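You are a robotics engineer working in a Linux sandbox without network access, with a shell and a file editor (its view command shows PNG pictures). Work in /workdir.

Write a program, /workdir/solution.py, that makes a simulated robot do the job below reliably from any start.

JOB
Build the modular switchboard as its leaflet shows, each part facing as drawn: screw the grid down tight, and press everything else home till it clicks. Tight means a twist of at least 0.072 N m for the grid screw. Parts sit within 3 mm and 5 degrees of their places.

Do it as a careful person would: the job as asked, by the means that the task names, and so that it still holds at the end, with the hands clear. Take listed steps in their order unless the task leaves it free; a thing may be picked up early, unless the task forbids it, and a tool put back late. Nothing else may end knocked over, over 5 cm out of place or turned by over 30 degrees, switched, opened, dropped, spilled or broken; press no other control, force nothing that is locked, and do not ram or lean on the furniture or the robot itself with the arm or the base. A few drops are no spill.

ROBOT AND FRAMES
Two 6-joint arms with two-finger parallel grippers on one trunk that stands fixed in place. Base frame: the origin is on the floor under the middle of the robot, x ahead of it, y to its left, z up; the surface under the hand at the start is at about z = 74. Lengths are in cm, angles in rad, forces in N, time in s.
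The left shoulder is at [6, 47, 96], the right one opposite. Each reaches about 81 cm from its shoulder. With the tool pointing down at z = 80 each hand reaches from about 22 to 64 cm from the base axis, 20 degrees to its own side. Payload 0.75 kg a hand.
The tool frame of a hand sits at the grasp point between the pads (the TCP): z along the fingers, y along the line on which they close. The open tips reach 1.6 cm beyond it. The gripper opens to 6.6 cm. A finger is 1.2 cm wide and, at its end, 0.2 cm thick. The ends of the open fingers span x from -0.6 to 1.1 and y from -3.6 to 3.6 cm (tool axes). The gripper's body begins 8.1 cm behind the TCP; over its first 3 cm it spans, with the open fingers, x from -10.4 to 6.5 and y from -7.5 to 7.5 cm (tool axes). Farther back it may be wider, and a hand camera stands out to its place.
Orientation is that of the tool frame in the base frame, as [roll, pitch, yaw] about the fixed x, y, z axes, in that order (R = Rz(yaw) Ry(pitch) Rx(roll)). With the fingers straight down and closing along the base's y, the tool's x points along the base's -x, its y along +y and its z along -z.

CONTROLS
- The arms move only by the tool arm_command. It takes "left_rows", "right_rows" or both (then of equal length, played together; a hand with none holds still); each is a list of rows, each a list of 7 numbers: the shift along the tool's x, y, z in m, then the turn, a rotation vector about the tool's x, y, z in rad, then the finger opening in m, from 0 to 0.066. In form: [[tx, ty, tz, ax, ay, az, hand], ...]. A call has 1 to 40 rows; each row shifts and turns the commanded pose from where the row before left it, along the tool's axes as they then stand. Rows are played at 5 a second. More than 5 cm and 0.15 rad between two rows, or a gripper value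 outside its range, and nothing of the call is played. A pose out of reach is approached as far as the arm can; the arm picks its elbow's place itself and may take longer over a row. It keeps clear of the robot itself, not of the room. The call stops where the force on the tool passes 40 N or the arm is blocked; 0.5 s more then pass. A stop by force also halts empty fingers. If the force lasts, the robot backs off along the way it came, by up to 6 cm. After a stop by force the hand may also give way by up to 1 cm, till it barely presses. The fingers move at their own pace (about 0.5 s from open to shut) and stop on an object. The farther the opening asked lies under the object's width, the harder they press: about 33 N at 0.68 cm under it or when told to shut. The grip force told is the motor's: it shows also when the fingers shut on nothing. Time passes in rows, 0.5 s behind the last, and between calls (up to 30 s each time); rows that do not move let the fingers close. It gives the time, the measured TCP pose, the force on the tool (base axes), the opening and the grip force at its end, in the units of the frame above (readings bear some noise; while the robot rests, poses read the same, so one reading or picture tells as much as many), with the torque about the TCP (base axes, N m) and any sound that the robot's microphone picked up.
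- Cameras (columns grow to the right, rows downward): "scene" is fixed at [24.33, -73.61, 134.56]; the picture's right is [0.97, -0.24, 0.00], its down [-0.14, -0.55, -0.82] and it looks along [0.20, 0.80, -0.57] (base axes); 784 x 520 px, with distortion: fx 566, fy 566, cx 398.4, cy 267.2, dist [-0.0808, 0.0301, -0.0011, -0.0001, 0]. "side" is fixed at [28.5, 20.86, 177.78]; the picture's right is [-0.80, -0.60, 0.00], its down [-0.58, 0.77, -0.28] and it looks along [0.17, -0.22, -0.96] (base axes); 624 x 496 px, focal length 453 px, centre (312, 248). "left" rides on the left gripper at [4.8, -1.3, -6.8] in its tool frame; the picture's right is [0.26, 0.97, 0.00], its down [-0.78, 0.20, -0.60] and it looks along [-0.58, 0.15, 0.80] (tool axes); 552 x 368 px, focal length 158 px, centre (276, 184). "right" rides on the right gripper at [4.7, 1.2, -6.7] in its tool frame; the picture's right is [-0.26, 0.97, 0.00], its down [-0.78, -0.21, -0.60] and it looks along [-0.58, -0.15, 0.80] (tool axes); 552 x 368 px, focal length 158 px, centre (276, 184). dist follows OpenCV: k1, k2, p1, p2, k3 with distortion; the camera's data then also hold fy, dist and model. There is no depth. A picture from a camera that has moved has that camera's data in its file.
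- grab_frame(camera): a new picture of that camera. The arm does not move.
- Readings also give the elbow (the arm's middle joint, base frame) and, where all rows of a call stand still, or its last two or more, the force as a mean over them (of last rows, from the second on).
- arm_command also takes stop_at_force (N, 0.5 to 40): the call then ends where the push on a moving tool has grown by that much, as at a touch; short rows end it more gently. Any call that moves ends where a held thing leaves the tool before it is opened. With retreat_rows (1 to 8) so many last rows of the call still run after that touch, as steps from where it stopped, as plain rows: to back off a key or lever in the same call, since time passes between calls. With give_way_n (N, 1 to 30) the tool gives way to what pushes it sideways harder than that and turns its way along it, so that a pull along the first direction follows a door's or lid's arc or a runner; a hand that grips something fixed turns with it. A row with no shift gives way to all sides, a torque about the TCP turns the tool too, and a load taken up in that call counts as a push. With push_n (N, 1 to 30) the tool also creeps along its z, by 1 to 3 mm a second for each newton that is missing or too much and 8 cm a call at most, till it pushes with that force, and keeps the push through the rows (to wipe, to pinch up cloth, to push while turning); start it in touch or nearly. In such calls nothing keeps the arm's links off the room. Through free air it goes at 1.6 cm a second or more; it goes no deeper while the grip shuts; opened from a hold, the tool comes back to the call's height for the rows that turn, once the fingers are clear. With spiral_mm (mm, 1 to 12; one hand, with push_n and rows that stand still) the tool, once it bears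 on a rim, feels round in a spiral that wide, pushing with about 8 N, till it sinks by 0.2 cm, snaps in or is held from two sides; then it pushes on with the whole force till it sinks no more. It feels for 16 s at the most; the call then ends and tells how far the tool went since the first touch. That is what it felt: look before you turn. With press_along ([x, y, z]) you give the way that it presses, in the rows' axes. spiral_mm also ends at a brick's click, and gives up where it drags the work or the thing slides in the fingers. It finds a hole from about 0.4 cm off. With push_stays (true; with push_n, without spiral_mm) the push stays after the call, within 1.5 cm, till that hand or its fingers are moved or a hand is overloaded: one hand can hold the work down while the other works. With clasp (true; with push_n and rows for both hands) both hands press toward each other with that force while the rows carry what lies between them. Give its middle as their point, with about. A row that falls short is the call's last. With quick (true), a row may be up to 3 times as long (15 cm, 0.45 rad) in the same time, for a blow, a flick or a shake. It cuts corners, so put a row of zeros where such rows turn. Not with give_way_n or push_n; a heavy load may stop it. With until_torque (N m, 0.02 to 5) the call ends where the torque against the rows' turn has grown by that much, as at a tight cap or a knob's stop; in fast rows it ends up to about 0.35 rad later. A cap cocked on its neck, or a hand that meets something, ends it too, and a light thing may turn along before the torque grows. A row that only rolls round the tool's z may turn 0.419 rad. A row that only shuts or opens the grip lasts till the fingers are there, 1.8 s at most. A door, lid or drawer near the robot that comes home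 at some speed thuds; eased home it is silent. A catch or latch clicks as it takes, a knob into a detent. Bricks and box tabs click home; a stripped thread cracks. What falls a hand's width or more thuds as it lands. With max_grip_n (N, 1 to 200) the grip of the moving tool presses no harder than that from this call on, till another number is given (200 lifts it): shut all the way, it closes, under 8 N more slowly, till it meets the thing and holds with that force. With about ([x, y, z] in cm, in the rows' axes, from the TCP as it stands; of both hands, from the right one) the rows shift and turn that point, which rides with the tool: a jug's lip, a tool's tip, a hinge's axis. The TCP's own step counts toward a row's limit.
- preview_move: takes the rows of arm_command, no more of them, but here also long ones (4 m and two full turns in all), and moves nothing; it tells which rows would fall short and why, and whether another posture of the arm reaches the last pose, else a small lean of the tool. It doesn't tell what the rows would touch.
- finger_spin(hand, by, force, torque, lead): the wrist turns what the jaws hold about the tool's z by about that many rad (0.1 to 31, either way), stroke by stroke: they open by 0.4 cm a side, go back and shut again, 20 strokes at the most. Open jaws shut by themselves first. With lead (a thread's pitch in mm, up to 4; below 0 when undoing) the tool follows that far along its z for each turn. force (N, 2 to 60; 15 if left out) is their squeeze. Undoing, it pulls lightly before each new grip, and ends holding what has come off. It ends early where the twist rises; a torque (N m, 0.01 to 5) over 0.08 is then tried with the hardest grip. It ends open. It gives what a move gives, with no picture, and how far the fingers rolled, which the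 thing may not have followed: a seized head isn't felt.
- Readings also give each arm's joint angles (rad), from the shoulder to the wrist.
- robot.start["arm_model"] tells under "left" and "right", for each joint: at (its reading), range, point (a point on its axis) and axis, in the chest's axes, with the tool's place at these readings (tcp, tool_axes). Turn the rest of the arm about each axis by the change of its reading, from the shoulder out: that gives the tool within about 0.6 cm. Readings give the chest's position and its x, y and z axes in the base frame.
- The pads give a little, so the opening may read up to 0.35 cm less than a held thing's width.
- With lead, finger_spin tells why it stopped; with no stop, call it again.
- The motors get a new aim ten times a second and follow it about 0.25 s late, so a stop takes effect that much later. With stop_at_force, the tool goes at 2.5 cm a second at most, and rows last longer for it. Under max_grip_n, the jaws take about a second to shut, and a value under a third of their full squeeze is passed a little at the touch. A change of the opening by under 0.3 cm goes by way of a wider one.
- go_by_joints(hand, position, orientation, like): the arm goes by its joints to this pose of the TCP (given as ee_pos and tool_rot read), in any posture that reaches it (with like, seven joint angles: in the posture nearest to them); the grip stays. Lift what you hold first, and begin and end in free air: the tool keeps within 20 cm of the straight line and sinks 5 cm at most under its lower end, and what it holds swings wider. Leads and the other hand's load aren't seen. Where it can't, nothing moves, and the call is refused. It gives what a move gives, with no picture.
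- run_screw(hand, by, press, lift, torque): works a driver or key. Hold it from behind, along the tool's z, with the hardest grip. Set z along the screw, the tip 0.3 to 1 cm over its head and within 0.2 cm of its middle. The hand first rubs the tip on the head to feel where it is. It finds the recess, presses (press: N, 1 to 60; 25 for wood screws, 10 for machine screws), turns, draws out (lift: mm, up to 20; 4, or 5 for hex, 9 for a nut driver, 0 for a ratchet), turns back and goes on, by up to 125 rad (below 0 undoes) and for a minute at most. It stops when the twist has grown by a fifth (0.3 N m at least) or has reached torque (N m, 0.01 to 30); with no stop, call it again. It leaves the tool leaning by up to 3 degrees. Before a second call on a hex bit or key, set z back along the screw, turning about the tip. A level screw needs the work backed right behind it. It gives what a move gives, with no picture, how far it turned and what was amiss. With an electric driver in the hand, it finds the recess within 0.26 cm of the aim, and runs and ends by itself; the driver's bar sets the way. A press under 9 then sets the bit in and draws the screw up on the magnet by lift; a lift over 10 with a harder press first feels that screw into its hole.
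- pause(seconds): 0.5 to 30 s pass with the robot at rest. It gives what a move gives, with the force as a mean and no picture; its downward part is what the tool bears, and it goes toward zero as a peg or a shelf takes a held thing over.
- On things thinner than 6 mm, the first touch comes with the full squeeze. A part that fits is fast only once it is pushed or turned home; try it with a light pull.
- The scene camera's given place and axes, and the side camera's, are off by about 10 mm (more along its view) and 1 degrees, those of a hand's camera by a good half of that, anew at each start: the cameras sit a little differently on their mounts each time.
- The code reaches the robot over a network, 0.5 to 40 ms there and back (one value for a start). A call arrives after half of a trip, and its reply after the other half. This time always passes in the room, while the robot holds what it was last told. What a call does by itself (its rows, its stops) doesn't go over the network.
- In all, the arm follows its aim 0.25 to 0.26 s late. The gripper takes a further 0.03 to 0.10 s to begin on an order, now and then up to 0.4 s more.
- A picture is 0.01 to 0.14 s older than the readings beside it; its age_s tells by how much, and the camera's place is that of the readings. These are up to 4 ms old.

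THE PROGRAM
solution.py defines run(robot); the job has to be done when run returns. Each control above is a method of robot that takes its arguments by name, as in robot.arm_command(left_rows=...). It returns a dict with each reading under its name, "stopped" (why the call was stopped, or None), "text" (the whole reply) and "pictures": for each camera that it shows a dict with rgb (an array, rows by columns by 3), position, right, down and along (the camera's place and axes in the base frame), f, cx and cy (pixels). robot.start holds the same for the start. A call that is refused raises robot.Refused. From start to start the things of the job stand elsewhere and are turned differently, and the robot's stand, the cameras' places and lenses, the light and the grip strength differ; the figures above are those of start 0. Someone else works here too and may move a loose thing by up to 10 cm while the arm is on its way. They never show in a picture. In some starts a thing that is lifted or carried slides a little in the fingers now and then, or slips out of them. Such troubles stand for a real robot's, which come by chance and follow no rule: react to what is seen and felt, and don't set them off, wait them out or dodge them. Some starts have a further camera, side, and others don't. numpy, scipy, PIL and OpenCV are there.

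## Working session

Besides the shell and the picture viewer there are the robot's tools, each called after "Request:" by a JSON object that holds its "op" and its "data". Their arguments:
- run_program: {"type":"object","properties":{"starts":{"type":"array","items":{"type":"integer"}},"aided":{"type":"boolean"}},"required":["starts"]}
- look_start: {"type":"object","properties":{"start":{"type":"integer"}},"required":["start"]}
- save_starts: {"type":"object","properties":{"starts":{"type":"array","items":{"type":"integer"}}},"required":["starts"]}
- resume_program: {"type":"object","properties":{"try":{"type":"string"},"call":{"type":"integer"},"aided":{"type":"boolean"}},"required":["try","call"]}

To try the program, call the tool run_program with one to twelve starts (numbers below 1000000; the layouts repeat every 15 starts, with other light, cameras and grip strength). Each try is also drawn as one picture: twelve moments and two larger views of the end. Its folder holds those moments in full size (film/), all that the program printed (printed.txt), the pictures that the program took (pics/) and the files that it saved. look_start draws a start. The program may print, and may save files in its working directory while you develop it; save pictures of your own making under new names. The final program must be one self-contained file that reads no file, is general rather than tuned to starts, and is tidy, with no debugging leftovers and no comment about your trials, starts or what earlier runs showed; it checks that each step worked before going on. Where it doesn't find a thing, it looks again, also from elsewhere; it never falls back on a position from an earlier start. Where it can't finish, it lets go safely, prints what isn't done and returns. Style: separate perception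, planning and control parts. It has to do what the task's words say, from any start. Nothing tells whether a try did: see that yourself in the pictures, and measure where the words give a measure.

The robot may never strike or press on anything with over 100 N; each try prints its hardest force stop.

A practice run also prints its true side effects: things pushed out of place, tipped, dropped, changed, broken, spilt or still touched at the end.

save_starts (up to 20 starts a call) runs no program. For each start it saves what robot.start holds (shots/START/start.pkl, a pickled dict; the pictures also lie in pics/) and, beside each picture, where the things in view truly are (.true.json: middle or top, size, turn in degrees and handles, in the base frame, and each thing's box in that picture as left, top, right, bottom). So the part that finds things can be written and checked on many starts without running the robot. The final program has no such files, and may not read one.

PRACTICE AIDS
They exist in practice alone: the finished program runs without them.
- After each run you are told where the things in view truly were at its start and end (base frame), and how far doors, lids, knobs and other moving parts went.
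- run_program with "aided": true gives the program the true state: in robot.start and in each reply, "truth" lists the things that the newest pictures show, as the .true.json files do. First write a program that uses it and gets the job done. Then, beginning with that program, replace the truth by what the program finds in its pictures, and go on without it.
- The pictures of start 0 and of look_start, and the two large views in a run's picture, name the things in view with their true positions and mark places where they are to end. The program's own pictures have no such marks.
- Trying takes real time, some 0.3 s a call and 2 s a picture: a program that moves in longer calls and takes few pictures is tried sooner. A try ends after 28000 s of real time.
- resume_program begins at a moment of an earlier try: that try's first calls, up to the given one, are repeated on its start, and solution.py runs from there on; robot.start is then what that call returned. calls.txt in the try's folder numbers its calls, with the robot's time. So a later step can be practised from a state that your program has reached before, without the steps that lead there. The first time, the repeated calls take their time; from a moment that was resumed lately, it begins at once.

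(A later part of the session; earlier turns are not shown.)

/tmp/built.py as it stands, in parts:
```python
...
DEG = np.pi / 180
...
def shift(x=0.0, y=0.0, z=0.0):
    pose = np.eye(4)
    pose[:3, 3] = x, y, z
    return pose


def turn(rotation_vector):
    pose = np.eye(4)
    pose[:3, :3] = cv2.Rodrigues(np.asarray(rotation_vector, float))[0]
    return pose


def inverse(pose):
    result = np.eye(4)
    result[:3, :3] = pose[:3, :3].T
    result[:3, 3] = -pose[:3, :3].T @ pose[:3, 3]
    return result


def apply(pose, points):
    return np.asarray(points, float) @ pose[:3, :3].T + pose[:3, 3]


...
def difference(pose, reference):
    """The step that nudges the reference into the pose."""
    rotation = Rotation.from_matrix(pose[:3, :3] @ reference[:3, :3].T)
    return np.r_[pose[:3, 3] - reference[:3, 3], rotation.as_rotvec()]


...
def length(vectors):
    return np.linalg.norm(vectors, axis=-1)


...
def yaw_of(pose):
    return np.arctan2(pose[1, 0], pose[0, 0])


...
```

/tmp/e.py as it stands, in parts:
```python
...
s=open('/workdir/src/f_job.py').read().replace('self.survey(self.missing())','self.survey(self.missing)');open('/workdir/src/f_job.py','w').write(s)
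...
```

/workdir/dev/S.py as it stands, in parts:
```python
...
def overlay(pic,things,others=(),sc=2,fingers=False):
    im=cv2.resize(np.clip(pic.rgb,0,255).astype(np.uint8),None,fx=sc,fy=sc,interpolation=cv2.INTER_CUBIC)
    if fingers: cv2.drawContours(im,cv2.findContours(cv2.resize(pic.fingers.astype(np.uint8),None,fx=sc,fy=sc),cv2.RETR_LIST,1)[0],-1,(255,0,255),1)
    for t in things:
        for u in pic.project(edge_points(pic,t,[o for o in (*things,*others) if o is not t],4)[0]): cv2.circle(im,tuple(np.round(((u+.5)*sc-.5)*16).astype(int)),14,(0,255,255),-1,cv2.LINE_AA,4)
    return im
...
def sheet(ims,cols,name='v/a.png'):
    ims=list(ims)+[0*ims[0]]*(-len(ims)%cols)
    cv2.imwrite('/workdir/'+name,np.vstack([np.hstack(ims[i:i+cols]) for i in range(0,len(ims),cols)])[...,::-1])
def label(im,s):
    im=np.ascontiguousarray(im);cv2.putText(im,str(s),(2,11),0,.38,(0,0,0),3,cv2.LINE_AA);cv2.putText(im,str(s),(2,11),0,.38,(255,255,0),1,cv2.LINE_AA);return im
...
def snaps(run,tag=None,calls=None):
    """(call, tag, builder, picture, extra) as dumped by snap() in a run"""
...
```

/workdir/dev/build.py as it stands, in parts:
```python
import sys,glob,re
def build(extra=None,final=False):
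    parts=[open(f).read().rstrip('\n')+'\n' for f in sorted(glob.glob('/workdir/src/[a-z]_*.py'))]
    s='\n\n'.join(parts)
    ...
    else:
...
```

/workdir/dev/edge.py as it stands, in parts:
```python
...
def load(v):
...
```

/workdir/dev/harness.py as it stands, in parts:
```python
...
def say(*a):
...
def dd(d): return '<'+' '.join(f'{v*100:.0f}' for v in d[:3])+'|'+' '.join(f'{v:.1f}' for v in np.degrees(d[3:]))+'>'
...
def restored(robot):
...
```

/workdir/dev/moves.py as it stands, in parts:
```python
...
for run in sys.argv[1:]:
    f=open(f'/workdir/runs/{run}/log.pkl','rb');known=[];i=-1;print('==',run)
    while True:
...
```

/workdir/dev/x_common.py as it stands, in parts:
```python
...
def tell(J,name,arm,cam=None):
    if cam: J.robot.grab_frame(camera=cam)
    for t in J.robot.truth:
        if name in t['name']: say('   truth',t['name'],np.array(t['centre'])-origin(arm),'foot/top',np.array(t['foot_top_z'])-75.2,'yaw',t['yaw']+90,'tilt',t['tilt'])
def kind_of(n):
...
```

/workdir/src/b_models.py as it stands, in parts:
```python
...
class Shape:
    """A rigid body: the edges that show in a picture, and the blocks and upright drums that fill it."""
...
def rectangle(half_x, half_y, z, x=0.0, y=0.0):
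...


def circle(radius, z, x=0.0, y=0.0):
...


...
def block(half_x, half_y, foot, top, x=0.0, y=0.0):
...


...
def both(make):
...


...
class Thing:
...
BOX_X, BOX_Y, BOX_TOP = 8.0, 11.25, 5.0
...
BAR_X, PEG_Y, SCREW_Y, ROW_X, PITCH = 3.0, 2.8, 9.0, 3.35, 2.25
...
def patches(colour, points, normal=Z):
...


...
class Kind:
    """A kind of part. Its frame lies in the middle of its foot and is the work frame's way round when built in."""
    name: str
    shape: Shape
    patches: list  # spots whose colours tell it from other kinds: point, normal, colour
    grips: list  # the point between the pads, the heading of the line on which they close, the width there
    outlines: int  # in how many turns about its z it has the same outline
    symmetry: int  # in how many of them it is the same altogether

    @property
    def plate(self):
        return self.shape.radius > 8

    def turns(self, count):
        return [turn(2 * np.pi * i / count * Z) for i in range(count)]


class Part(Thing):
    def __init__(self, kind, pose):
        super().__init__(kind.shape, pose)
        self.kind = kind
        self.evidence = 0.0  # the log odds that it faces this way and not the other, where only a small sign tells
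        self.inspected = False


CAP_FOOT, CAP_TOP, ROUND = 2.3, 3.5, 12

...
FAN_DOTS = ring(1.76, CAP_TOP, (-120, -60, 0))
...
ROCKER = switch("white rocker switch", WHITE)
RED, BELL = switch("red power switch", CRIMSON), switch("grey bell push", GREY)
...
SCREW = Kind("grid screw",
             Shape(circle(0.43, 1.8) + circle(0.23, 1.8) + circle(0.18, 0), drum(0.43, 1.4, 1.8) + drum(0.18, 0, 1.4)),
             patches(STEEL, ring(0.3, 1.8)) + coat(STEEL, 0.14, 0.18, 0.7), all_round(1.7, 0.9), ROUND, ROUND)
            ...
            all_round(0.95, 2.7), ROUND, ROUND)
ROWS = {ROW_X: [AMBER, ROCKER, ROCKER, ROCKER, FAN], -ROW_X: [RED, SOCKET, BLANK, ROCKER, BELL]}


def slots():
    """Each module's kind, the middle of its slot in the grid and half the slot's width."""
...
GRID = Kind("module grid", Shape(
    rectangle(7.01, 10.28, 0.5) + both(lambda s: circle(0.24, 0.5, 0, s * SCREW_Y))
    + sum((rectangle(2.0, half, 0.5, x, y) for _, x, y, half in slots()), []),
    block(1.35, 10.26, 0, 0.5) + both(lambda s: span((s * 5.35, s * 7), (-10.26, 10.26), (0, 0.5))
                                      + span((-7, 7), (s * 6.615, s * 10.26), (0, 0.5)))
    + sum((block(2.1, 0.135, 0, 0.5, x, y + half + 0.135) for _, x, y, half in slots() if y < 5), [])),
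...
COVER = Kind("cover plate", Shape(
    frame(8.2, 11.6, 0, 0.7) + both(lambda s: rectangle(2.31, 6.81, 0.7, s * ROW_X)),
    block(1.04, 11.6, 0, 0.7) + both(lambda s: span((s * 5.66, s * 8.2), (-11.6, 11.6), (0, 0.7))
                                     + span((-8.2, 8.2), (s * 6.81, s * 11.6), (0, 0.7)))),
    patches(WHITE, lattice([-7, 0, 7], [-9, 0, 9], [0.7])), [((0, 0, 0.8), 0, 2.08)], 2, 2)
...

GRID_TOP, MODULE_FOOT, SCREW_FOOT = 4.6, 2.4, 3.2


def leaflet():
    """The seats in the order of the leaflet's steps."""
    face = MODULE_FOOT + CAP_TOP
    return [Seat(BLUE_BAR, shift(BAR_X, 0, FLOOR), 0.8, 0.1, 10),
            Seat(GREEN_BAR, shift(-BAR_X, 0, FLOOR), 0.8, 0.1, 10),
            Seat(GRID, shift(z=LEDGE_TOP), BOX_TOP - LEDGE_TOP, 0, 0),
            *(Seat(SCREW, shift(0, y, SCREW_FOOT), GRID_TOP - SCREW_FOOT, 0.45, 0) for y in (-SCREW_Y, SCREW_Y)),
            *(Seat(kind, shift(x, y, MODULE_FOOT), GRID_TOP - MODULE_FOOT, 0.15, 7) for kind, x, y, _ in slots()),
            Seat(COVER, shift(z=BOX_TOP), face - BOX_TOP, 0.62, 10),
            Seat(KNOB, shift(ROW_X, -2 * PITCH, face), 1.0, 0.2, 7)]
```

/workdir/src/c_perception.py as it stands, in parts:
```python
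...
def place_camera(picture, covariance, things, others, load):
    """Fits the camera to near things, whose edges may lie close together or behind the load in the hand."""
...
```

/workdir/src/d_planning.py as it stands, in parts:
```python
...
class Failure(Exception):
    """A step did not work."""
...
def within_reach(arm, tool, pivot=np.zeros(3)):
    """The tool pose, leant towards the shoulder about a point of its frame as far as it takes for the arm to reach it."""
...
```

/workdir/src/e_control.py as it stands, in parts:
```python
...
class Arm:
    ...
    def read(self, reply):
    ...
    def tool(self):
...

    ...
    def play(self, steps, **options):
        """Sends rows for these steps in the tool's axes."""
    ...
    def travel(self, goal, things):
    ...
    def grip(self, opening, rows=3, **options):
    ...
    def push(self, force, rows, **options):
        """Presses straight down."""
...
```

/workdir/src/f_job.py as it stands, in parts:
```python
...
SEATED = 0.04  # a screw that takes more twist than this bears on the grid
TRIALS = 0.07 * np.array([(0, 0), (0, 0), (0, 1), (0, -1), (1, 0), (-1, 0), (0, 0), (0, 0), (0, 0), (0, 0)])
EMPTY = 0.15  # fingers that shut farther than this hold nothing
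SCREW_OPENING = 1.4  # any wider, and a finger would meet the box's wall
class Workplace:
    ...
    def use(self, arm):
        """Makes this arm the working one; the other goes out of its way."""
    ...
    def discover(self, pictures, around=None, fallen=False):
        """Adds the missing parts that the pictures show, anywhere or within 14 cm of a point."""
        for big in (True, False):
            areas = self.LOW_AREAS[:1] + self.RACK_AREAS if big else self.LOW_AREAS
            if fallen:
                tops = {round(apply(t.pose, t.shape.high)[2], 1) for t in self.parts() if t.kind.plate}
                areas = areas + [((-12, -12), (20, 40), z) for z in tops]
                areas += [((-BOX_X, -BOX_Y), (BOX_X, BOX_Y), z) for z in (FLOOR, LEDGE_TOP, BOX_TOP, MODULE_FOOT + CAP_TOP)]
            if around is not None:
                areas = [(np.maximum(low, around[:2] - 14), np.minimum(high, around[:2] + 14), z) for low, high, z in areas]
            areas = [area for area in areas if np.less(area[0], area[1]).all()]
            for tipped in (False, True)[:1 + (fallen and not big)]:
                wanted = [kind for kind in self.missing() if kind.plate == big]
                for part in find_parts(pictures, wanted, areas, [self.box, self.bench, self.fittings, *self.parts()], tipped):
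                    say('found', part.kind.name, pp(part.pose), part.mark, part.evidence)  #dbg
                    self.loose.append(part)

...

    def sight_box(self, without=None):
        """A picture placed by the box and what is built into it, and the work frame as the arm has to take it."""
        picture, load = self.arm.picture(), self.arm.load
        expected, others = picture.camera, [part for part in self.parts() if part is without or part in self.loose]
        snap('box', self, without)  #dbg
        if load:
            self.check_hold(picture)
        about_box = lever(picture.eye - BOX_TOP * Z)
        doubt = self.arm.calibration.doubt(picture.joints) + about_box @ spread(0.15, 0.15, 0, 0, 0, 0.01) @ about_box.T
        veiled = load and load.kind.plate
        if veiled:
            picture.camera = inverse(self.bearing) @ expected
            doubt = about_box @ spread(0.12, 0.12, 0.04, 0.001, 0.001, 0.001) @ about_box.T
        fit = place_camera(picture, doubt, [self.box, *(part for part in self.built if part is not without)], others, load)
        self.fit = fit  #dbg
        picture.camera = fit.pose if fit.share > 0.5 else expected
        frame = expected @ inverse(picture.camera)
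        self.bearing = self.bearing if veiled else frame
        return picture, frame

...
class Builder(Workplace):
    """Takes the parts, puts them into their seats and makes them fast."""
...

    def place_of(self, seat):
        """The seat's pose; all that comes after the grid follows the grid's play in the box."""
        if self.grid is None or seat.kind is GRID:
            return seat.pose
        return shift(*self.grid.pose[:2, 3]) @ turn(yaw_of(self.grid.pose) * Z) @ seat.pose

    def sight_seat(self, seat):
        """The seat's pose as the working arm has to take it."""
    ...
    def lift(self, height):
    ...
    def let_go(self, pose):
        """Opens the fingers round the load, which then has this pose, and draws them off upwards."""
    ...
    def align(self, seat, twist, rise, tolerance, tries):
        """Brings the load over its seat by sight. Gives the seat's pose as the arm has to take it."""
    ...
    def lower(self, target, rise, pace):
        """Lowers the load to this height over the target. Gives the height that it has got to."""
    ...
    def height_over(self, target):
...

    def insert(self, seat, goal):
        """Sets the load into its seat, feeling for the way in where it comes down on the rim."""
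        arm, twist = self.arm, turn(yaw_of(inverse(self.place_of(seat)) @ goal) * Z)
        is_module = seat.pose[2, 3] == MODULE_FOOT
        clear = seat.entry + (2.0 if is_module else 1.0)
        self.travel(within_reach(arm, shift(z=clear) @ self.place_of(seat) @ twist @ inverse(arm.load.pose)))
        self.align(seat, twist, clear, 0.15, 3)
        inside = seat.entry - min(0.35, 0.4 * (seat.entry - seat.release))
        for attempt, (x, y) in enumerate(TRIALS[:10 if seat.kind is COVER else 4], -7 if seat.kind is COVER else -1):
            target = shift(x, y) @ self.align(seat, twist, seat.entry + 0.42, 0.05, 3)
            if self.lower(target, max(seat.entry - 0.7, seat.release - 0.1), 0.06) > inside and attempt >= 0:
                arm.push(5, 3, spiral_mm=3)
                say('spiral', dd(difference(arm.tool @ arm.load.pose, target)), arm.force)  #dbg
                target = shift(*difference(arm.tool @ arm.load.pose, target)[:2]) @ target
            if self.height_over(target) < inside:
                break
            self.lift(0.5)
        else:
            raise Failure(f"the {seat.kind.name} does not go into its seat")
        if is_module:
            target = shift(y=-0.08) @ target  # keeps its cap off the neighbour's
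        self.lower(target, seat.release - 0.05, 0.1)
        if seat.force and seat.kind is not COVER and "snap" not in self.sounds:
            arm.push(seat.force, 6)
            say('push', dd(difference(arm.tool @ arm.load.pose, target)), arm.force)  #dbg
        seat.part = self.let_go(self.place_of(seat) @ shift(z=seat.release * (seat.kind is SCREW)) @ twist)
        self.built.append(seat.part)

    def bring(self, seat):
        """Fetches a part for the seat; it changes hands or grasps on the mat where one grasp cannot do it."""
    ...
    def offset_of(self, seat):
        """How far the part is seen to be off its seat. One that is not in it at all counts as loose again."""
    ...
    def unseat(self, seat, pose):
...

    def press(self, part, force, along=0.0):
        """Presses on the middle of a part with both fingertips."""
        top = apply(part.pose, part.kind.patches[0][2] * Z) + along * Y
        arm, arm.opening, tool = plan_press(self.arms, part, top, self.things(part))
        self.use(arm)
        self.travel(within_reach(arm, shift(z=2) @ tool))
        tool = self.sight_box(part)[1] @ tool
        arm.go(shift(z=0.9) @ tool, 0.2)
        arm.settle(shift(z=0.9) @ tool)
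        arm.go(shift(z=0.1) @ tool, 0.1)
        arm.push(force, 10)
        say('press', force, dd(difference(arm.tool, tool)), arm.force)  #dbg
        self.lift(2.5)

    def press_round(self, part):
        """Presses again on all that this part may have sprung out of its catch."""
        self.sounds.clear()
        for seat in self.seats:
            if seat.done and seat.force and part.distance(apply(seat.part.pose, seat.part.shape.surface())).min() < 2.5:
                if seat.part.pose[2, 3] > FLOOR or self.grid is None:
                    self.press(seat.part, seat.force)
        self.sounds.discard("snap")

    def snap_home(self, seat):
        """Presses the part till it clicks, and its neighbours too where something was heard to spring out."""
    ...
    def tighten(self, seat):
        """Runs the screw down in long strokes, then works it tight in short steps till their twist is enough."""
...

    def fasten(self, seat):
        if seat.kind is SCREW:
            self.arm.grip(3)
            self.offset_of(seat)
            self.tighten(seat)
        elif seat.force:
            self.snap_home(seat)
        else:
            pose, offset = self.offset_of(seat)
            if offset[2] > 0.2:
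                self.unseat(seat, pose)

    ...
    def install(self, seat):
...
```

Request:
{"op": "resume_program", "data": {"try": "037_start2", "call": 581}}

```text
start 2: the program ran to its end; ended at 973 s after 141 calls; force stops 0; side effects: cover plate is still touched; picture: runs/041_start2/film.png
truly, at the start (base frame, cm): grey module grid middle [36.2, 34.0, 77.6], turned -90.0 degrees; blue neutral bar middle [49.0, -8.7, 75.9], turned -26.0 degrees; green earth bar middle [57.2, -13.5, 75.9], turned -90.0 degrees; grid screw middle [55.9, -4.9, 76.1], turned -17.0 degrees; grid screw middle [51.7, -27.5, 76.1], turned 11.0 degrees; amber indicator module middle [29.7, -4.2, 76.9], turned 1.0 degrees; white rocker switch middle [46.8, -15.8, 76.9], turned 17.0 degrees; white rocker switch middle [38.6, -23.8, 76.9], turned -100.0 degrees; white rocker switch middle [30.1, -30.6, 76.9], turned -177.0 degrees; fan regulator middle [39.5, -15.4, 77.4], turned 30.0 degrees; red power switch middle [32.5, -22.4, 76.9], turned -90.0 degrees; socket module middle [31.2, -16.7, 76.9], turned -55.0 degrees; cream blank module middle [35.8, -31.4, 76.9], turned -138.0 degrees; white rocker switch middle [38.8, -8.3, 76.9], turned 104.0 degrees; grey bell push middle [28.5, 17.0, 76.9], turned 129.0 degrees; white cover plate middle [51.8, 34.0, 77.7], turned -90.0 degrees
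truly, at the end (base frame, cm): grey module grid middle [40.3, 7.0, 79.5], turned -90.0 degrees; blue neutral bar middle [49.0, -8.7, 75.9], turned -26.0 degrees; green earth bar middle [57.2, -13.5, 75.9], turned -90.0 degrees; grid screw middle [55.9, -4.9, 76.1], turned -17.0 degrees; grid screw middle [51.7, -27.5, 76.1], turned 11.0 degrees; amber indicator module middle [43.7, 12.6, 79.4], turned -90.0 degrees; white rocker switch middle [36.9, 3.6, 79.4], turned -90.0 degrees; white rocker switch middle [43.6, 8.1, 79.4], turned -90.0 degrees; white rocker switch middle [43.6, 5.8, 79.4], turned -90.0 degrees; fan regulator middle [43.6, 2.5, 79.9], turned -90.0 degrees; red power switch middle [36.9, 12.6, 79.4], turned -90.0 degrees; socket module middle [36.9, 9.2, 79.4], turned -90.0 degrees; cream blank module middle [37.0, 5.8, 79.3], turned -90.0 degrees; white rocker switch middle [43.6, 10.3, 79.4], turned -89.0 degrees; grey bell push middle [36.9, 1.3, 79.4], turned -90.0 degrees; white cover plate middle [40.3, 7.0, 81.8], turned -90.0 degrees
```

```bash
cd /workdir && grep -E "HOP|bearing|!|END|Error" runs/041_start2/say.txt | cut -c1-240
```

```text
[3] bearing 425 495 [0.17 -0.05 5.12] y0.1 t0.4
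[28] HOP 0 0.15 0 <-1 7 63|0.3 -0.1 0.0> vis <-3 7 61|0.3 -0.1 0.1> [0.21 -0.13 5.08]
[39] HOP 0 -0.15 0 <6 -12 66|0.1 0.0 -0.0> vis <10 -22 61|2.4 -0.2 0.3> [0.15 -0.02 5.08]
[51] HOP 0.15 0 0 <13 -7 88|-0.2 -0.3 0.1> <32 -6 87|-0.4 -0.4 0.0> <40 -17 87|-0.5 -0.2 0.2> <40 -32 87|-0.4 -0.3 -0.1> <37 -22 88|-0.5 -0.3 0.5> vis <48 -34 88|0.3 -0.2 0.6> [0.06 0.09 5.1 ]
[58] HOP -0.15 0 0 <-12 1 90|-0.3 -0.2 0.1> <-9 -1 67|0.0 -0.2 0.2> vis <5 -2 57|0.6 -0.3 0.2> [-0.03 0.14 5.18]
[68] HOP 0 0 0.8 <4 -2 93|-0.1 -0.1 0.5> <18 -15 93|-0.5 -0.5 1.2> <21 -11 92|-0.3 -0.3 0.8> <8 1 70|-0.1 -0.2 0.9> vis <-4 5 74|0.5 -0.0 0.7> [0.12 0.01 5.01]
[78] HOP 0 0 -0.8 <4 -6 93|-0.3 -0.3 -0.7> <2 -12 79|-0.1 -0.1 -0.8> <4 -14 73|-0.1 -0.1 -0.5> vis <8 -7 61|1.4 -0.1 -0.2> [0.1 -0.05 5.16]
[88] HOP 0.12 0.12 0.5 <17 3 92|-0.2 -0.1 0.4> <16 -1 91|-0.3 -0.3 0.6> <10 -14 74|0.0 0.1 0.2> vis <11 -14 68|0.7 0.2 0.1> [0.15 -0.03 5.11]
[95] HOP -0.12 0.12 -0.5 <-9 -0 91|-0.3 -0.1 -0.1> <-5 -3 72|-0.3 -0.1 -0.5> vis <9 -2 74|0.3 -0.3 -0.4> [0.06 -0.03 5.04]
[112] HOP 0.12 -0.12 -0.5 <23 -20 97|-0.2 -0.3 -0.3> <32 -25 97|-0.3 -0.2 -0.7> <17 -21 79|-0.2 0.1 -0.2> <16 -39 81|-0.4 -0.3 -0.3> <12 -36 81|-0.3 -0.4 -0.5> vis <7 -30 70|1.9 -0.6 -0.3> [0.16 -0.04 5.12]
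[122] HOP -0.12 -0.12 0.5 <2 -1 77|-0.0 -0.1 0.5> <5 -16 76|-0.1 -0.3 0.2> vis <11 -14 71|-0.1 -0.4 0.2> [0.16 -0.04 5.09]
[132] HOP 0 0.25 0 <0 7 83|-0.1 -0.0 -0.2> <7 2 82|-0.3 -0.3 -0.0> <8 -4 83|-0.2 -0.0 -0.2> <4 -1 85|-0.3 0.1 -0.2> <7 -9 83|-0.4 -0.4 -0.2> vis <9 -13 72|0.1 -0.8 -0.1> [0.17 -0.06 5.11]
[140] HOP -0.25 0 0 <-3 -4 86|-0.0 -0.1 -0.1> <-14 0 75|-0.1 -0.2 0.2> vis <-3 4 82|0.6 -0.3 0.1> [0.13 -0.07 5.02]
[141] END clock 972.5 real 359.09 cpu 18.96 MB 102
```

```bash
cd /workdir && cat > dev/q4.py <<'E'
from dev.S import *
def truths(run):
    f=open(f'/workdir/runs/{run}/log.pkl','rb');i=-1
    while True:
        try: n,kw,r=pickle.load(f)
        except EOFError: return
        i+=1
        if isinstance(r,dict) and r.get('truth'): yield i,r['truth']
S_=[(k,x,y) for k,x,y,_ in slots()]
for run in sys.argv[1:]:
    rows=set()
    for i,T in truths(run):
        g=[t for t in T if t['name']=='grey module grid' and t['centre'][2]<79.6 and t['centre'][2]>79.4]
        if not g: continue
        g=np.array(g[0]['centre']);row=[]
        for k,x,y in S_:
            m=[t for t in T if 'foot_top_z' in t and length(np.subtract(t['centre'],g)[:2]-[x,y])<.4 and 79.2<t['centre'][2]<80]
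            row.append((*(np.subtract(m[0]['centre'][:2],[x,y])).round(3),m[0]['yaw']+90) if m else (np.nan,)*3)
        rows.add(tuple(row))
    A=np.array(list(rows));A=A[(~np.isnan(A[...,0])).sum(1)>=4];A[...,:2]-=np.nanmean(A[...,:2],1,keepdims=True)
    print(run,len(A));print((np.nanmean(A,0)*[100,100,1]).round(1).T)
    print(T[0])
E
python3 -m dev.q4 037_start2 038_start2
```

```text
037_start2 27
[[ 3.1 -1.  -0.2 -0.6 -1.1 -0.8 -1.1  5.1 -2.1 -2.4]
 [ 0.1 -0.1  0.1 -0.1 -0.8 -0.   2.  -0.5 -0.8 -0.9]
 [ 0.   1.   0.   0.   0.   0.  -0.2 -0.3  0.   0. ]]
{'name': 'grey module grid', 'centre': [40.2, 6.9, 79.5], 'size': [20.5, 14.0, 0.5], 'yaw': -90.0, 'tilt': 0, 'foot_top_z': [79.3, 79.8]}
038_start2 6
[[ 2.3  0.7  0.7 -2.7 -1.   0.7  0.7  4.  -2.7 -2.7]
 [ 0.7 -1.   0.7 -1.  -0.2  0.7  1.5 -1.   0.7 -1. ]
 [ 0.   1.   0.   0.   0.   0.  -0.3  0.   0.   0. ]]
{'name': 'grey module grid', 'centre': [40.3, 7.1, 79.5], 'size': [20.5, 14.0, 0.5], 'yaw': -90.0, 'tilt': 0, 'foot_top_z': [79.3, 79.8]}
```

```bash
cd /workdir && cat > dev/x9.py <<'E'
def experiment(robot):
    J=restored(robot);seat=J.seats[15]
    def insert(J,seat,goal):
        arm, twist = J.arm, turn(yaw_of(inverse(J.place_of(seat)) @ goal) * Z)
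        J.travel(within_reach(arm, shift(z=1.9) @ J.place_of(seat) @ twist @ inverse(arm.load.pose)))
        J.align(seat, twist, 1.9, 0.15, 3)
        for x,y,a in [(.1,0,0),(-.1,0,0),(0,0,.6),(0,0,-.6),(.08,.08,.3),(-.08,.08,-.3),(.08,-.08,-.3),(-.08,-.08,.3),(0,.15,0),(0,-.15,0)]:
            target=J.align(seat, twist, seat.entry + 0.42, 0.08, 2);aim=shift(x,y)@target@turn(a*DEG*Z)
            h=J.lower(aim,.75,.06);out=[dd(difference(arm.tool@arm.load.pose,target))]
            t=robot.last['clock'];arm.push(2,3,spiral_mm=3);out+=[dd(difference(arm.tool@arm.load.pose,target)),arm.force,robot.last['clock']-t]
            t2=J.sight_seat(seat)@twist
            say('HOP',x,y,a,*out,'vis',dd(difference(arm.tool@arm.load.pose,t2)),t2[:3,3])
            J.lift(.5)
    Builder.insert=insert;J.bring(seat)
E
python3 dev/build.py dev/x9.py "state='037_start2/state15.pkl'" "done=(0,1,3,4)" fails=2 clock=1100
```

```text
2158 lines
```

Request:
{"op": "resume_program", "data": {"try": "037_start2", "call": 581}}

```text
start 2: the program ran to its end; ended at 984 s after 122 calls; force stops 0; side effects: cover plate is still touched; picture: runs/042_start2/film.png
truly, at the start (base frame, cm): grey module grid middle [36.2, 34.0, 77.6], turned -90.0 degrees; blue neutral bar middle [49.0, -8.7, 75.9], turned -26.0 degrees; green earth bar middle [57.2, -13.5, 75.9], turned -90.0 degrees; grid screw middle [55.9, -4.9, 76.1], turned -17.0 degrees; grid screw middle [51.7, -27.5, 76.1], turned 11.0 degrees; amber indicator module middle [29.7, -4.2, 76.9], turned 1.0 degrees; white rocker switch middle [46.8, -15.8, 76.9], turned 17.0 degrees; white rocker switch middle [38.6, -23.8, 76.9], turned -100.0 degrees; white rocker switch middle [30.1, -30.6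, 76.9], turned -177.0 degrees; fan regulator middle [39.5, -15.4, 77.4], turned 30.0 degrees; red power switch middle [32.5, -22.4, 76.9], turned -90.0 degrees; socket module middle [31.2, -16.7, 76.9], turned -55.0 degrees; cream blank module middle [35.8, -31.4, 76.9], turned -138.0 degrees; white rocker switch middle [38.8, -8.3, 76.9], turned 104.0 degrees; grey bell push middle [28.5, 17.0, 76.9], turned 129.0 degrees; white cover plate middle [51.8, 34.0, 77.7], turned -90.0 degrees
truly, at the end (base frame, cm): grey module grid middle [40.0, 7.1, 79.5], turned -90.0 degrees; blue neutral bar middle [49.0, -8.7, 75.9], turned -26.0 degrees; green earth bar middle [57.2, -13.5, 75.9], turned -90.0 degrees; grid screw middle [55.9, -4.9, 76.1], turned -17.0 degrees; grid screw middle [51.7, -27.5, 76.1], turned 11.0 degrees; amber indicator module middle [43.4, 12.8, 79.4], turned -90.0 degrees; white rocker switch middle [36.7, 3.8, 79.4], turned -90.0 degrees; white rocker switch middle [43.4, 8.3, 79.4], turned -90.0 degrees; white rocker switch middle [43.4, 6.0, 79.4], turned -90.0 degrees; fan regulator middle [43.4, 2.6, 79.9], turned -90.0 degrees; red power switch middle [36.7, 12.8, 79.4], turned -90.0 degrees; socket module middle [36.7, 9.4, 79.4], turned -91.0 degrees; cream blank module middle [36.7, 6.0, 79.4], turned -90.0 degrees; white rocker switch middle [43.4, 10.5, 79.4], turned -89.0 degrees; grey bell push middle [36.7, 1.5, 79.4], turned -90.0 degrees; white cover plate middle [40.0, 7.2, 81.7], turned -91.0 degrees
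```

```bash
cd /workdir && grep -E "HOP|bearing|!|END|Error" runs/042_start2/say.txt | sed 's/the left tool went since the first touch//; s/stopped in row 3 (left hand)//' | cut -c1-200
```

```text
[3] bearing 418 495 [0.16 -0.03 5.1 ] y0.1 t0.4
[28] ! w 1.94 : [-0.32, 0.43, -0.2] : it sank and bears again, or is held from two sides
[29] HOP 0.1 0 0 <11 -9 94|-0.4 -0.3 -0.1> <-25 37 75|-0.1 0.1 -0.1> [-3.5 4.8 -2.9] 14.6 vis <-3 14 73|0.3 0.1 -0.1> [-0. 0.08 5.07]
[37] ! w 1.94 : [0.02, 0.12, -0.29] : it sank and bears again, or is held from two sides
[38] HOP -0.1 0 0 <-6 1 94|-0.4 -0.2 0.1> <-2 13 66|-0.7 -0.3 -0.1> [-1.9 2.1 0.4] 15.8 vis <-4 15 63|0.0 -0.4 -0.1> [0.01 0.05 5.06]
[50] ! w 1.96 : [-0.1, 0.13, 0.06] : it sank and bears again, or is held from two sides
[51] HOP 0 0 0.6 <1 -0 81|0.0 -0.1 0.5> <-7 12 88|-0.1 -0.5 0.4> [-4.8 6.3 -0.9] 10.4 vis <-4 13 83|2.1 -1.7 0.2> [-0.02 0.08 5.08]
[59] ! w 1.94 : [-0.01, 0.11, -0.2] : it sank and bears again, or is held from two sides
[60] HOP 0 0 -0.6 <-2 3 95|0.1 0.0 -0.7> <-1 13 72|-0.3 -0.1 -0.8> [-3.2 3.4 0.5] 6.9 vis <-0 11 60|-1.8 0.3 -0.6> [-0.04 0.2 5.15]
[69] HOP 0.08 0.08 0.3 <5 3 89|0.1 -0.0 0.2> <16 -6 71|0.6 0.6 -0.1> [3.3 -5. 6.1] 16.8 vis <13 10 65|-0.9 0.2 -0.2> [0.03 0.04 5.05]
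[78] ! w 1.96 : [-0.13, 0.06, -0.27] : it sank and bears again, or is held from two sides
[79] HOP -0.08 0.08 -0.3 <-7 12 94|0.0 0.0 -0.2> <-21 12 67|-0.6 -0.5 -0.3> [-2.7 2.6 2.4] 17.8 vis <-2 11 68|-0.2 -0.7 -0.3> [-0.15 0.06 5.04]
[87] HOP 0.08 -0.08 -0.3 <16 -16 83|-0.3 -0.1 -0.3> <17 22 72|-1.0 -0.7 -0.3> [1.7 -2.2 3.1] 17.3 vis <-1 15 67|-0.9 -0.6 -0.2> [0.04 0.14 5.05]
[96] HOP -0.08 -0.08 0.3 <-0 -10 94|-0.1 -0.1 0.4> <-23 -7 69|-0.5 -0.2 0.1> [0.8 1.7 4.8] 16.8 vis <-4 -6 71|3.0 -0.4 -0.2> [-0.17 0.14 5.01]
[107] ! w 1.96 : [-0.3, 0.08, -0.21] : it sank and bears again, or is held from two sides
[108] HOP 0 0.15 0 <-0 9 90|-0.1 -0.0 -0.1> <-30 18 68|-0.4 -0.1 -0.3> [-2.4 1.8 0.4] 11.0 vis <-2 13 74|0.2 -0.0 -0.3> [-0.15 0.14 5.01]
[120] HOP 0 -0.15 0 <25 -23 96|-0.4 -0.5 0.1> <1 2 74|-0.7 -0.8 -0.5> [-6.3 6.3 6.6] 16.8 vis <-1 7 72|2.0 -0.9 -0.6> [-0.15 0.11 5.03]
[122] END clock 983.9 real 463.72 cpu 21.28 MB 102
```

```bash
cd /workdir && cat > dev/q5.py <<'E'
from dev.S import *
import dev.S as S;S._SAY[0]=''
ims=[]
for i,t,J,p,x in snaps('042_start2','box',[3,38,34,35,36]):
    q,F=J.sight_box(x);L=J.arm.load;H=[Thing(L.shape,q.tool@L.pose)] if L else []
    ims.append(label(overlay(q,[J.box,*J.built]+H,[],2.6)[:620,380:1200],i))
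    if i==3: ims.append(cv2.resize(p.raw,None,fx=2.6,fy=2.6,interpolation=cv2.INTER_CUBIC)[:620,380:1200])
sheet(ims[:4],2)
E
python3 -m dev.q5
```

```text
(no output)
```

View /workdir/v/a.png

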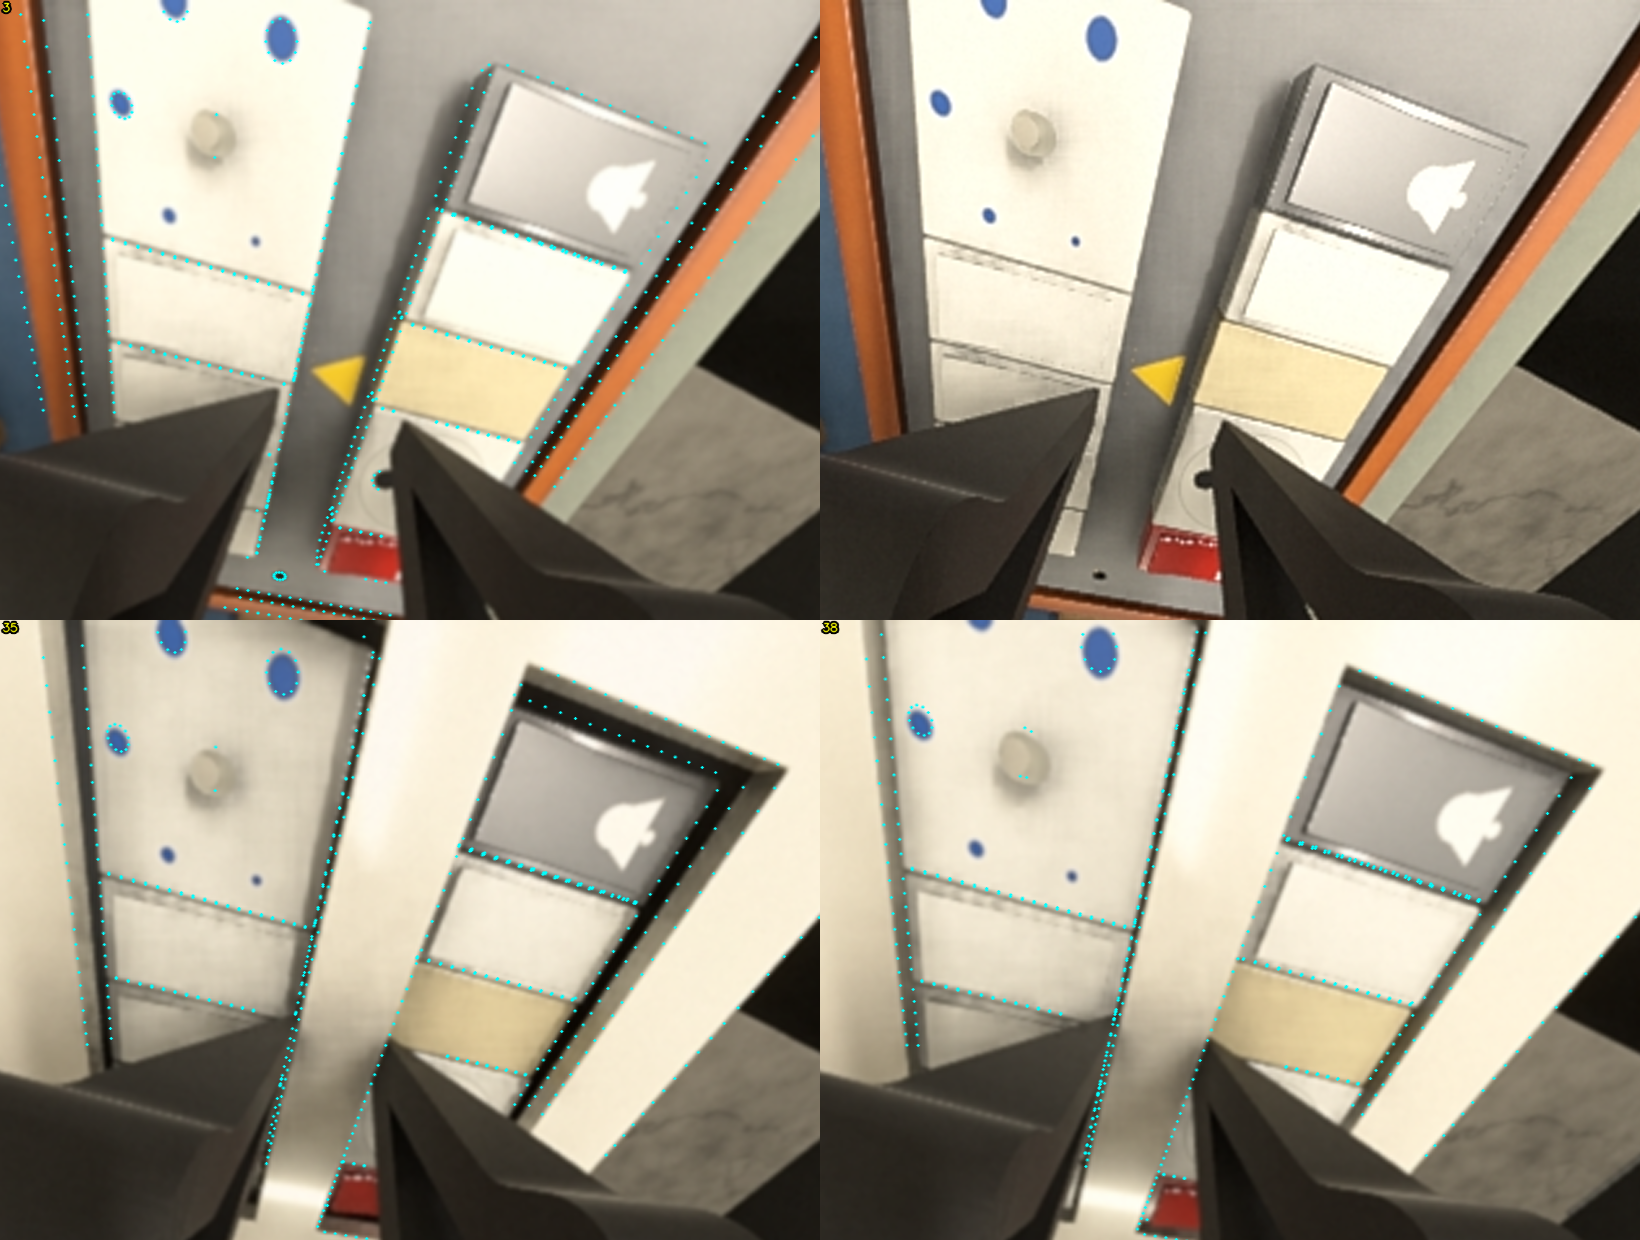

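```bash
cd /workdir && cat > dev/p5.py <<'E'
from dev.ed import sub
sub('b','''GRID_TOP, MODULE_FOOT, SCREW_FOOT = 4.6, 2.4, 3.2
''','''GRID_TOP, MODULE_FOOT, SCREW_FOOT = 4.6, 2.4, 3.2
FACE = MODULE_FOOT + CAP_TOP
FULL_ROWS = Shape(  # all ten modules together, without the hairlines between like colours
    both(lambda s: rectangle(2.25, 6.735, FACE, s * ROW_X))
    + [((-ROW_X - 2.25, i * PITCH, FACE), (-ROW_X + 2.25, i * PITCH, FACE)) for i in (-2, -1, 0, 2)]
    + sum((circle(0.26 - 0.04 * i, FACE, ROW_X + x, y - 2 * PITCH) for i, (x, y, _) in enumerate(FAN_DOTS)), []),
    both(lambda s: block(2.25, 6.735, GRID_TOP, FACE, s * ROW_X)))
''')
sub('b','''    face = MODULE_FOOT + CAP_TOP
''','')
sub('b',"face - BOX_TOP, 0.62","FACE - BOX_TOP, 0.62")
sub('b',"-2 * PITCH, face)","-2 * PITCH, FACE)")
sub('f',"BOX_TOP, MODULE_FOOT + CAP_TOP)","BOX_TOP, FACE)")
sub('f','''        fit = place_camera(picture, doubt, [self.box, *(part for part in self.built if part is not without)], others, load)
''','''        fit = place_camera(picture, doubt, self.landmarks(without), others, load)
''')
sub('f','''    def sight_box(self, without=None):''','''    @property
    def grid(self):
        return next((part for part in self.built if part.kind is GRID), None)

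    @property
    def grid_play(self):
        """How the grid is shifted and turned in the box."""
        return shift(*self.grid.pose[:2, 3]) @ turn(yaw_of(self.grid.pose) * Z) if self.grid else shift()

    def landmarks(self, without):
        parts = [part for part in self.built if part is not without]
        modules = [part for part in parts if part.kind in MODULES]
        if len(modules) == len(MODULES):
            parts = [part for part in parts if part not in modules] + [Thing(FULL_ROWS, self.grid_play)]
        return [self.box, *parts]

    def sight_box(self, without=None):''')
sub('b','''BLANK, ROCKER, BELL]}
''','''BLANK, ROCKER, BELL]}
MODULES = sum(ROWS.values(), [])
''')
sub('f','''    @property
    def grid(self):
        return next((part for part in self.built if part.kind is GRID), None)

    def place_of(self, seat):
...
 @ seat.pose
''','''    def place_of(self, seat):
        """The seat's pose; all that comes after the grid follows its play."""
        return seat.pose if seat.kind is GRID else self.grid_play @ seat.pose
''')
sub('f','''TRIALS = 0.07 * np.array([(0, 0), (0, 0), (0, 1), (0, -1), (1, 0), (-1, 0), (0, 0), (0, 0), (0, 0), (0, 0)])
''','')
sub('f','''    def insert(self, seat, goal):
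...
    def bring(''','''    def enter(self, seat, twist):
        """Gets the load past the rim of its seat, by feel where it comes down on it. Gives the seat's pose."""
        arm = self.arm
        inside = seat.entry - min(0.35, 0.4 * (seat.entry - seat.release))
        for attempt in range(4):
            target = self.align(seat, twist, seat.entry + 0.42, 0.05, 3)
            if self.lower(target, max(seat.entry - 0.7, seat.release - 0.05), 0.06) > inside and attempt:
                if seat.kind is COVER:
                    return target  # there is no room for the fingers, so it is left to be shuffled in
                arm.push(4, 3, spiral_mm=3)
                say('spiral', dd(difference(arm.tool @ arm.load.pose, target)), arm.force)  #dbg
                target = shift(*difference(arm.tool @ arm.load.pose, target)[:2]) @ target
            if self.height_over(target) < inside:
                return target
            self.lift(0.5)
        raise Failure(f"the {seat.kind.name} does not go into its seat")

    def insert(self, seat, goal):
        """Sets the load into its seat and lets go of it."""
        arm, twist = self.arm, turn(yaw_of(inverse(self.place_of(seat)) @ goal) * Z)
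        clear = seat.entry + (2.0 if seat.kind in MODULES else 1.0)
        self.travel(within_reach(arm, shift(z=clear) @ self.place_of(seat) @ twist @ inverse(arm.load.pose)))
        self.align(seat, twist, clear, 0.15, 3)
        target = self.enter(seat, twist)
        if seat.kind in MODULES:
            target = shift(y=-0.08) @ target  # keeps its cap off the neighbour's
        if seat.kind is not COVER:
            self.lower(target, seat.release - 0.05, 0.1)
            if seat.force and "snap" not in self.sounds:
                arm.push(seat.force, 6)
                say('push', dd(difference(arm.tool @ arm.load.pose, target)), arm.force)  #dbg
        seat.part = self.let_go(self.place_of(seat) @ shift(z=seat.release * (seat.kind is SCREW)) @ twist)
        self.built.append(seat.part)

    def bring(''')
sub('f','''    def press(self, part, force, along=0.0):
        """Presses on the middle of a part with both fingertips."""
        top = apply(part.pose, part.kind.patches[0][2] * Z) + along * Y
''','''    def press(self, part, force, rise=0.0, **options):
        """Presses with both fingertips on the middle of a part that stands this high over its seat."""
        top = apply(part.pose, part.kind.patches[0][2] * Z) + rise * Z
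''')
sub('f',"        arm.push(force, 10)\n","        arm.push(force, 3 if options else 10, **options)\n")
sub('f','''    def press_round(self, part):''','''    def shuffle_in(self, seat):
        """Moves a plate that hangs on a rim about with the fingertips till it drops in."""
        for left in reversed(range(5)):
            pose, offset = self.offset_of(seat)
            if offset[2] + 6 * abs(offset[3:5]).sum() < seat.entry - 0.33:
                return
            if not left or length(offset[:2]) + 10 * abs(offset[5]) > 0.6:
                self.unseat(seat, pose)
            self.press(seat.part, 2.5, offset[2], spiral_mm=3)

    def press_round(self, part):''')
sub('f','''    def fasten(self, seat):
...
    def feel_down(''','''    def fasten(self, seat):
        if seat.kind.plate:
            self.shuffle_in(seat)
        if seat.force:
            self.snap_home(seat)
        if seat.kind is SCREW:
            self.arm.grip(3)
            self.offset_of(seat)
            self.tighten(seat)

    def feel_down(''')
E
python3 -m dev.p5
cat > dev/q3.py <<'E'
from dev.S import *
import dev.S as S;S._SAY[0]=''
for i,t,J,p,x in snaps('042_start2','box',[3,29,38,51,60,69,79,87,96,108,120]):
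    t0=time.time();q,F=J.sight_box(x);L=J.arm.load;print(i,J.fit.found,J.fit.sought,dd(difference(F@J.place_of(J.seats[15]),shift(z=5))),L and dd(difference(J.arm.tool@L.pose,F@J.place_of(J.seats[15]))))
E
python3 -m dev.q3
cat > dev/x9.py <<'E'
_enter=Builder.enter
def enter(J,seat,twist):
    if seat.kind is not COVER: return _enter(J,seat,twist)
    target=J.align(seat, twist, seat.entry + 0.42, 0.05, 3)
    x,y,a=OPT['off'];J.lower(shift(x,y)@target@turn(a*DEG*Z),.7,.06);return target
Builder.enter=enter
E
python3 dev/build.py dev/x9.py "state='037_start2/state15.pkl'" "done=(0,1,3,4)" fails=1 clock=1000 until=16 "off=(.12,-.12,.4)"
```

```text
3 254 312 <16 -4 10|-0.1 0.4 -0.0> None
29 85 98 <1 18 9|-0.1 0.4 0.0> <-4 4 71|0.3 0.1 -0.0>
38 78 97 <2 5 6|-0.1 0.4 0.1> <-4 15 64|0.0 -0.4 -0.1>
51 90 109 <-2 18 9|-0.1 0.4 0.0> <-4 3 82|2.1 -1.7 0.3>
60 74 91 <-1 10 5|-0.1 0.4 0.1> <-3 20 70|-1.8 0.3 -0.7>
69 60 73 <2 4 7|-0.1 0.4 0.1> <13 9 63|-0.9 0.2 -0.2>
79 79 97 <-14 6 4|-0.1 0.4 0.1> <-2 11 67|-0.2 -0.7 -0.3>
87 83 98 <5 15 5|-0.1 0.4 0.1> <-3 14 66|-0.9 -0.6 -0.2>
96 95 112 <-17 15 2|-0.1 0.4 0.1> <-4 -6 69|3.0 -0.4 -0.2>
108 74 97 <-14 14 9|-0.1 0.4 0.1> <-3 14 66|0.2 0.0 -0.3>
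120 88 98 <-14 12 3|-0.1 0.4 0.1> <-2 6 72|1.9 -0.9 -0.6>
2183 lines
```

Request:
{"op": "resume_program", "data": {"try": "037_start2", "call": 581}}

```text
start 2: the program ran to its end; ended at 786 s after 41 calls; force stops 0; side effects: none; picture: runs/043_start2/film.png
truly, at the start (base frame, cm): grey module grid middle [36.2, 34.0, 77.6], turned -90.0 degrees; blue neutral bar middle [49.0, -8.7, 75.9], turned -26.0 degrees; green earth bar middle [57.2, -13.5, 75.9], turned -90.0 degrees; grid screw middle [55.9, -4.9, 76.1], turned -17.0 degrees; grid screw middle [51.7, -27.5, 76.1], turned 11.0 degrees; amber indicator module middle [29.7, -4.2, 76.9], turned 1.0 degrees; white rocker switch middle [46.8, -15.8, 76.9], turned 17.0 degrees; white rocker switch middle [38.6, -23.8, 76.9], turned -100.0 degrees; white rocker switch middle [30.1, -30.6, 76.9], turned -177.0 degrees; fan regulator middle [39.5, -15.4, 77.4], turned 30.0 degrees; red power switch middle [32.5, -22.4, 76.9], turned -90.0 degrees; socket module middle [31.2, -16.7, 76.9], turned -55.0 degrees; cream blank module middle [35.8, -31.4, 76.9], turned -138.0 degrees; white rocker switch middle [38.8, -8.3, 76.9], turned 104.0 degrees; grey bell push middle [28.5, 17.0, 76.9], turned 129.0 degrees; white cover plate middle [51.8, 34.0, 77.7], turned -90.0 degrees
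truly, at the end (base frame, cm): grey module grid middle [40.3, 7.0, 79.5], turned -90.0 degrees; blue neutral bar middle [49.0, -8.7, 75.9], turned -26.0 degrees; green earth bar middle [57.2, -13.5, 75.9], turned -90.0 degrees; grid screw middle [55.9, -4.9, 76.1], turned -17.0 degrees; grid screw middle [51.7, -27.5, 76.1], turned 11.0 degrees; amber indicator module middle [43.7, 12.6, 79.4], turned -90.0 degrees; white rocker switch middle [37.0, 3.6, 79.4], turned -90.0 degrees; white rocker switch middle [43.7, 8.1, 79.4], turned -90.0 degrees; white rocker switch middle [43.7, 5.8, 79.4], turned -90.0 degrees; fan regulator middle [43.7, 2.5, 79.9], turned -90.0 degrees; red power switch middle [36.9, 12.6, 79.4], turned -90.0 degrees; socket module middle [36.9, 9.2, 79.4], turned -90.0 degrees; cream blank module middle [37.0, 5.8, 79.3], turned -90.0 degrees; white rocker switch middle [43.6, 10.3, 79.4], turned -89.0 degrees; grey bell push middle [37.0, 1.3, 79.4], turned -90.0 degrees; white cover plate middle [40.3, 7.0, 80.6], turned -90.0 degrees
```

```bash
cd /workdir && tail -n +7 runs/043_start2/say.txt | sed 's/the left tool went since the first touch//; s/stopped in row 3 (left hand)//' | cut -c1-170
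```

```text
[14] held 146 147 <0 -1 -4|-0.0 -0.3 0.1> w 1.94
[17] align 1.9 0.4 <-37 12 -22|0.2 -0.2 -0.1> box 102 126 [0.22 -0.02 5.05] y-0.0 t0.4 hold 145 147 <-0 -0 -0|-0.0 0.0 0.0>
[19] align 1.9 0.09 <-6 1 -0|-0.1 -0.2 -0.2> box 131 143 [0.19 -0.05 5. ] y-0.0 t0.4 hold 146 147 <0 -0 -0|-0.0 -0.0 0.0>
[20] align 1.32 0.14 <-6 0 55|-0.1 -0.2 -0.2> box 131 143 [0.19 -0.05 5.03] y-0.0 t0.4 hold 146 147 <0 0 -0|0.0 -0.0 -0.0>
[24] align 1.32 0.07 <-4 1 -14|-0.1 0.1 0.2> box 108 127 [0.22 -0.06 5.08] y-0.0 t0.4 hold 145 147 <-0 0 0|-0.0 0.0 -0.0>
[26] align 1.32 0.05 <4 -4 20|-0.1 -0.0 -0.1> box 96 105 [0.2 -0.06 5.04] y-0.0 t0.4 hold 146 147 <0 0 -0|0.0 -0.0 0.0>
[27] lower 0.7 <5 -3 95|0.1 -0.0 0.1> [-5.9 5.6 4.2]
[30] offset [(78, 151), (132, 150), (149, 150)] <11 1 98|-0.3 -0.1 0.9>
[37] ! w 1.04 : [-0.25, 0.34, -0.87] heard: snap : it sank and bears again, or is held from two sides
[37] press 2.5 <-31 39 -93|-0.0 0.0 0.0> [-2.1 2.2 1.8]
[40] offset [(115, 121), (117, 122), (63, 133)] <0 1 3|0.3 0.7 0.6>
[41] offset [(114, 121), (115, 122), (68, 133)] <0 1 3|0.2 0.8 0.6>
[41] SEAT 16 regulator knob call 39 t 785.7
[41] until
[41] END clock 785.7 real 45.49 cpu 2.15 MB 102
```

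```bash
cd /workdir && cat > dev/p6.py <<'E'
from dev.ed import sub
sub('e','''            self.read(self.robot.arm_command(**{self.side + "_rows": rows[first:first + 40]}, **options))
''','''            try:
                self.read(self.robot.arm_command(**{self.side + "_rows": rows[first:first + 40]}, **options))
            except self.robot.Refused as refusal:
                self.aim = None
                raise Failure("the robot refused a move") from refusal
''')
sub('f','''            self.install(seat)
        self.use(None)
...
if not s.done))''','''            self.install(seat)

    def withdraw(self):
        """Puts down whatever is still held and takes the hand out of the way."""
        for step in (self.recover, self.recover, lambda: self.travel(self.arm.rest)) if self.arm else ():
            with contextlib.suppress(Failure):
                step()


def run(robot):
    builder = Builder(robot)  #final
    builder = restored(robot) or Builder(robot)  #dbg
    try:
        builder.build()
        print("The switchboard is built.")
    except Failure as failure:
        print(f"Stopped because {failure}. Not done: " + ", ".join(s.kind.name for s in builder.seats if not s.done))
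    builder.withdraw()''')
sub('a',"import functools\n","import contextlib\nimport functools\n")
E
python3 -m dev.p6; python3 dev/build.py fails=6 clock=2300; df -h /workdir | tail -1; du -sh runs
```

```text
2179 lines
/dev/vda        252G  3.9G   78G   5% /
2.0G	runs
```

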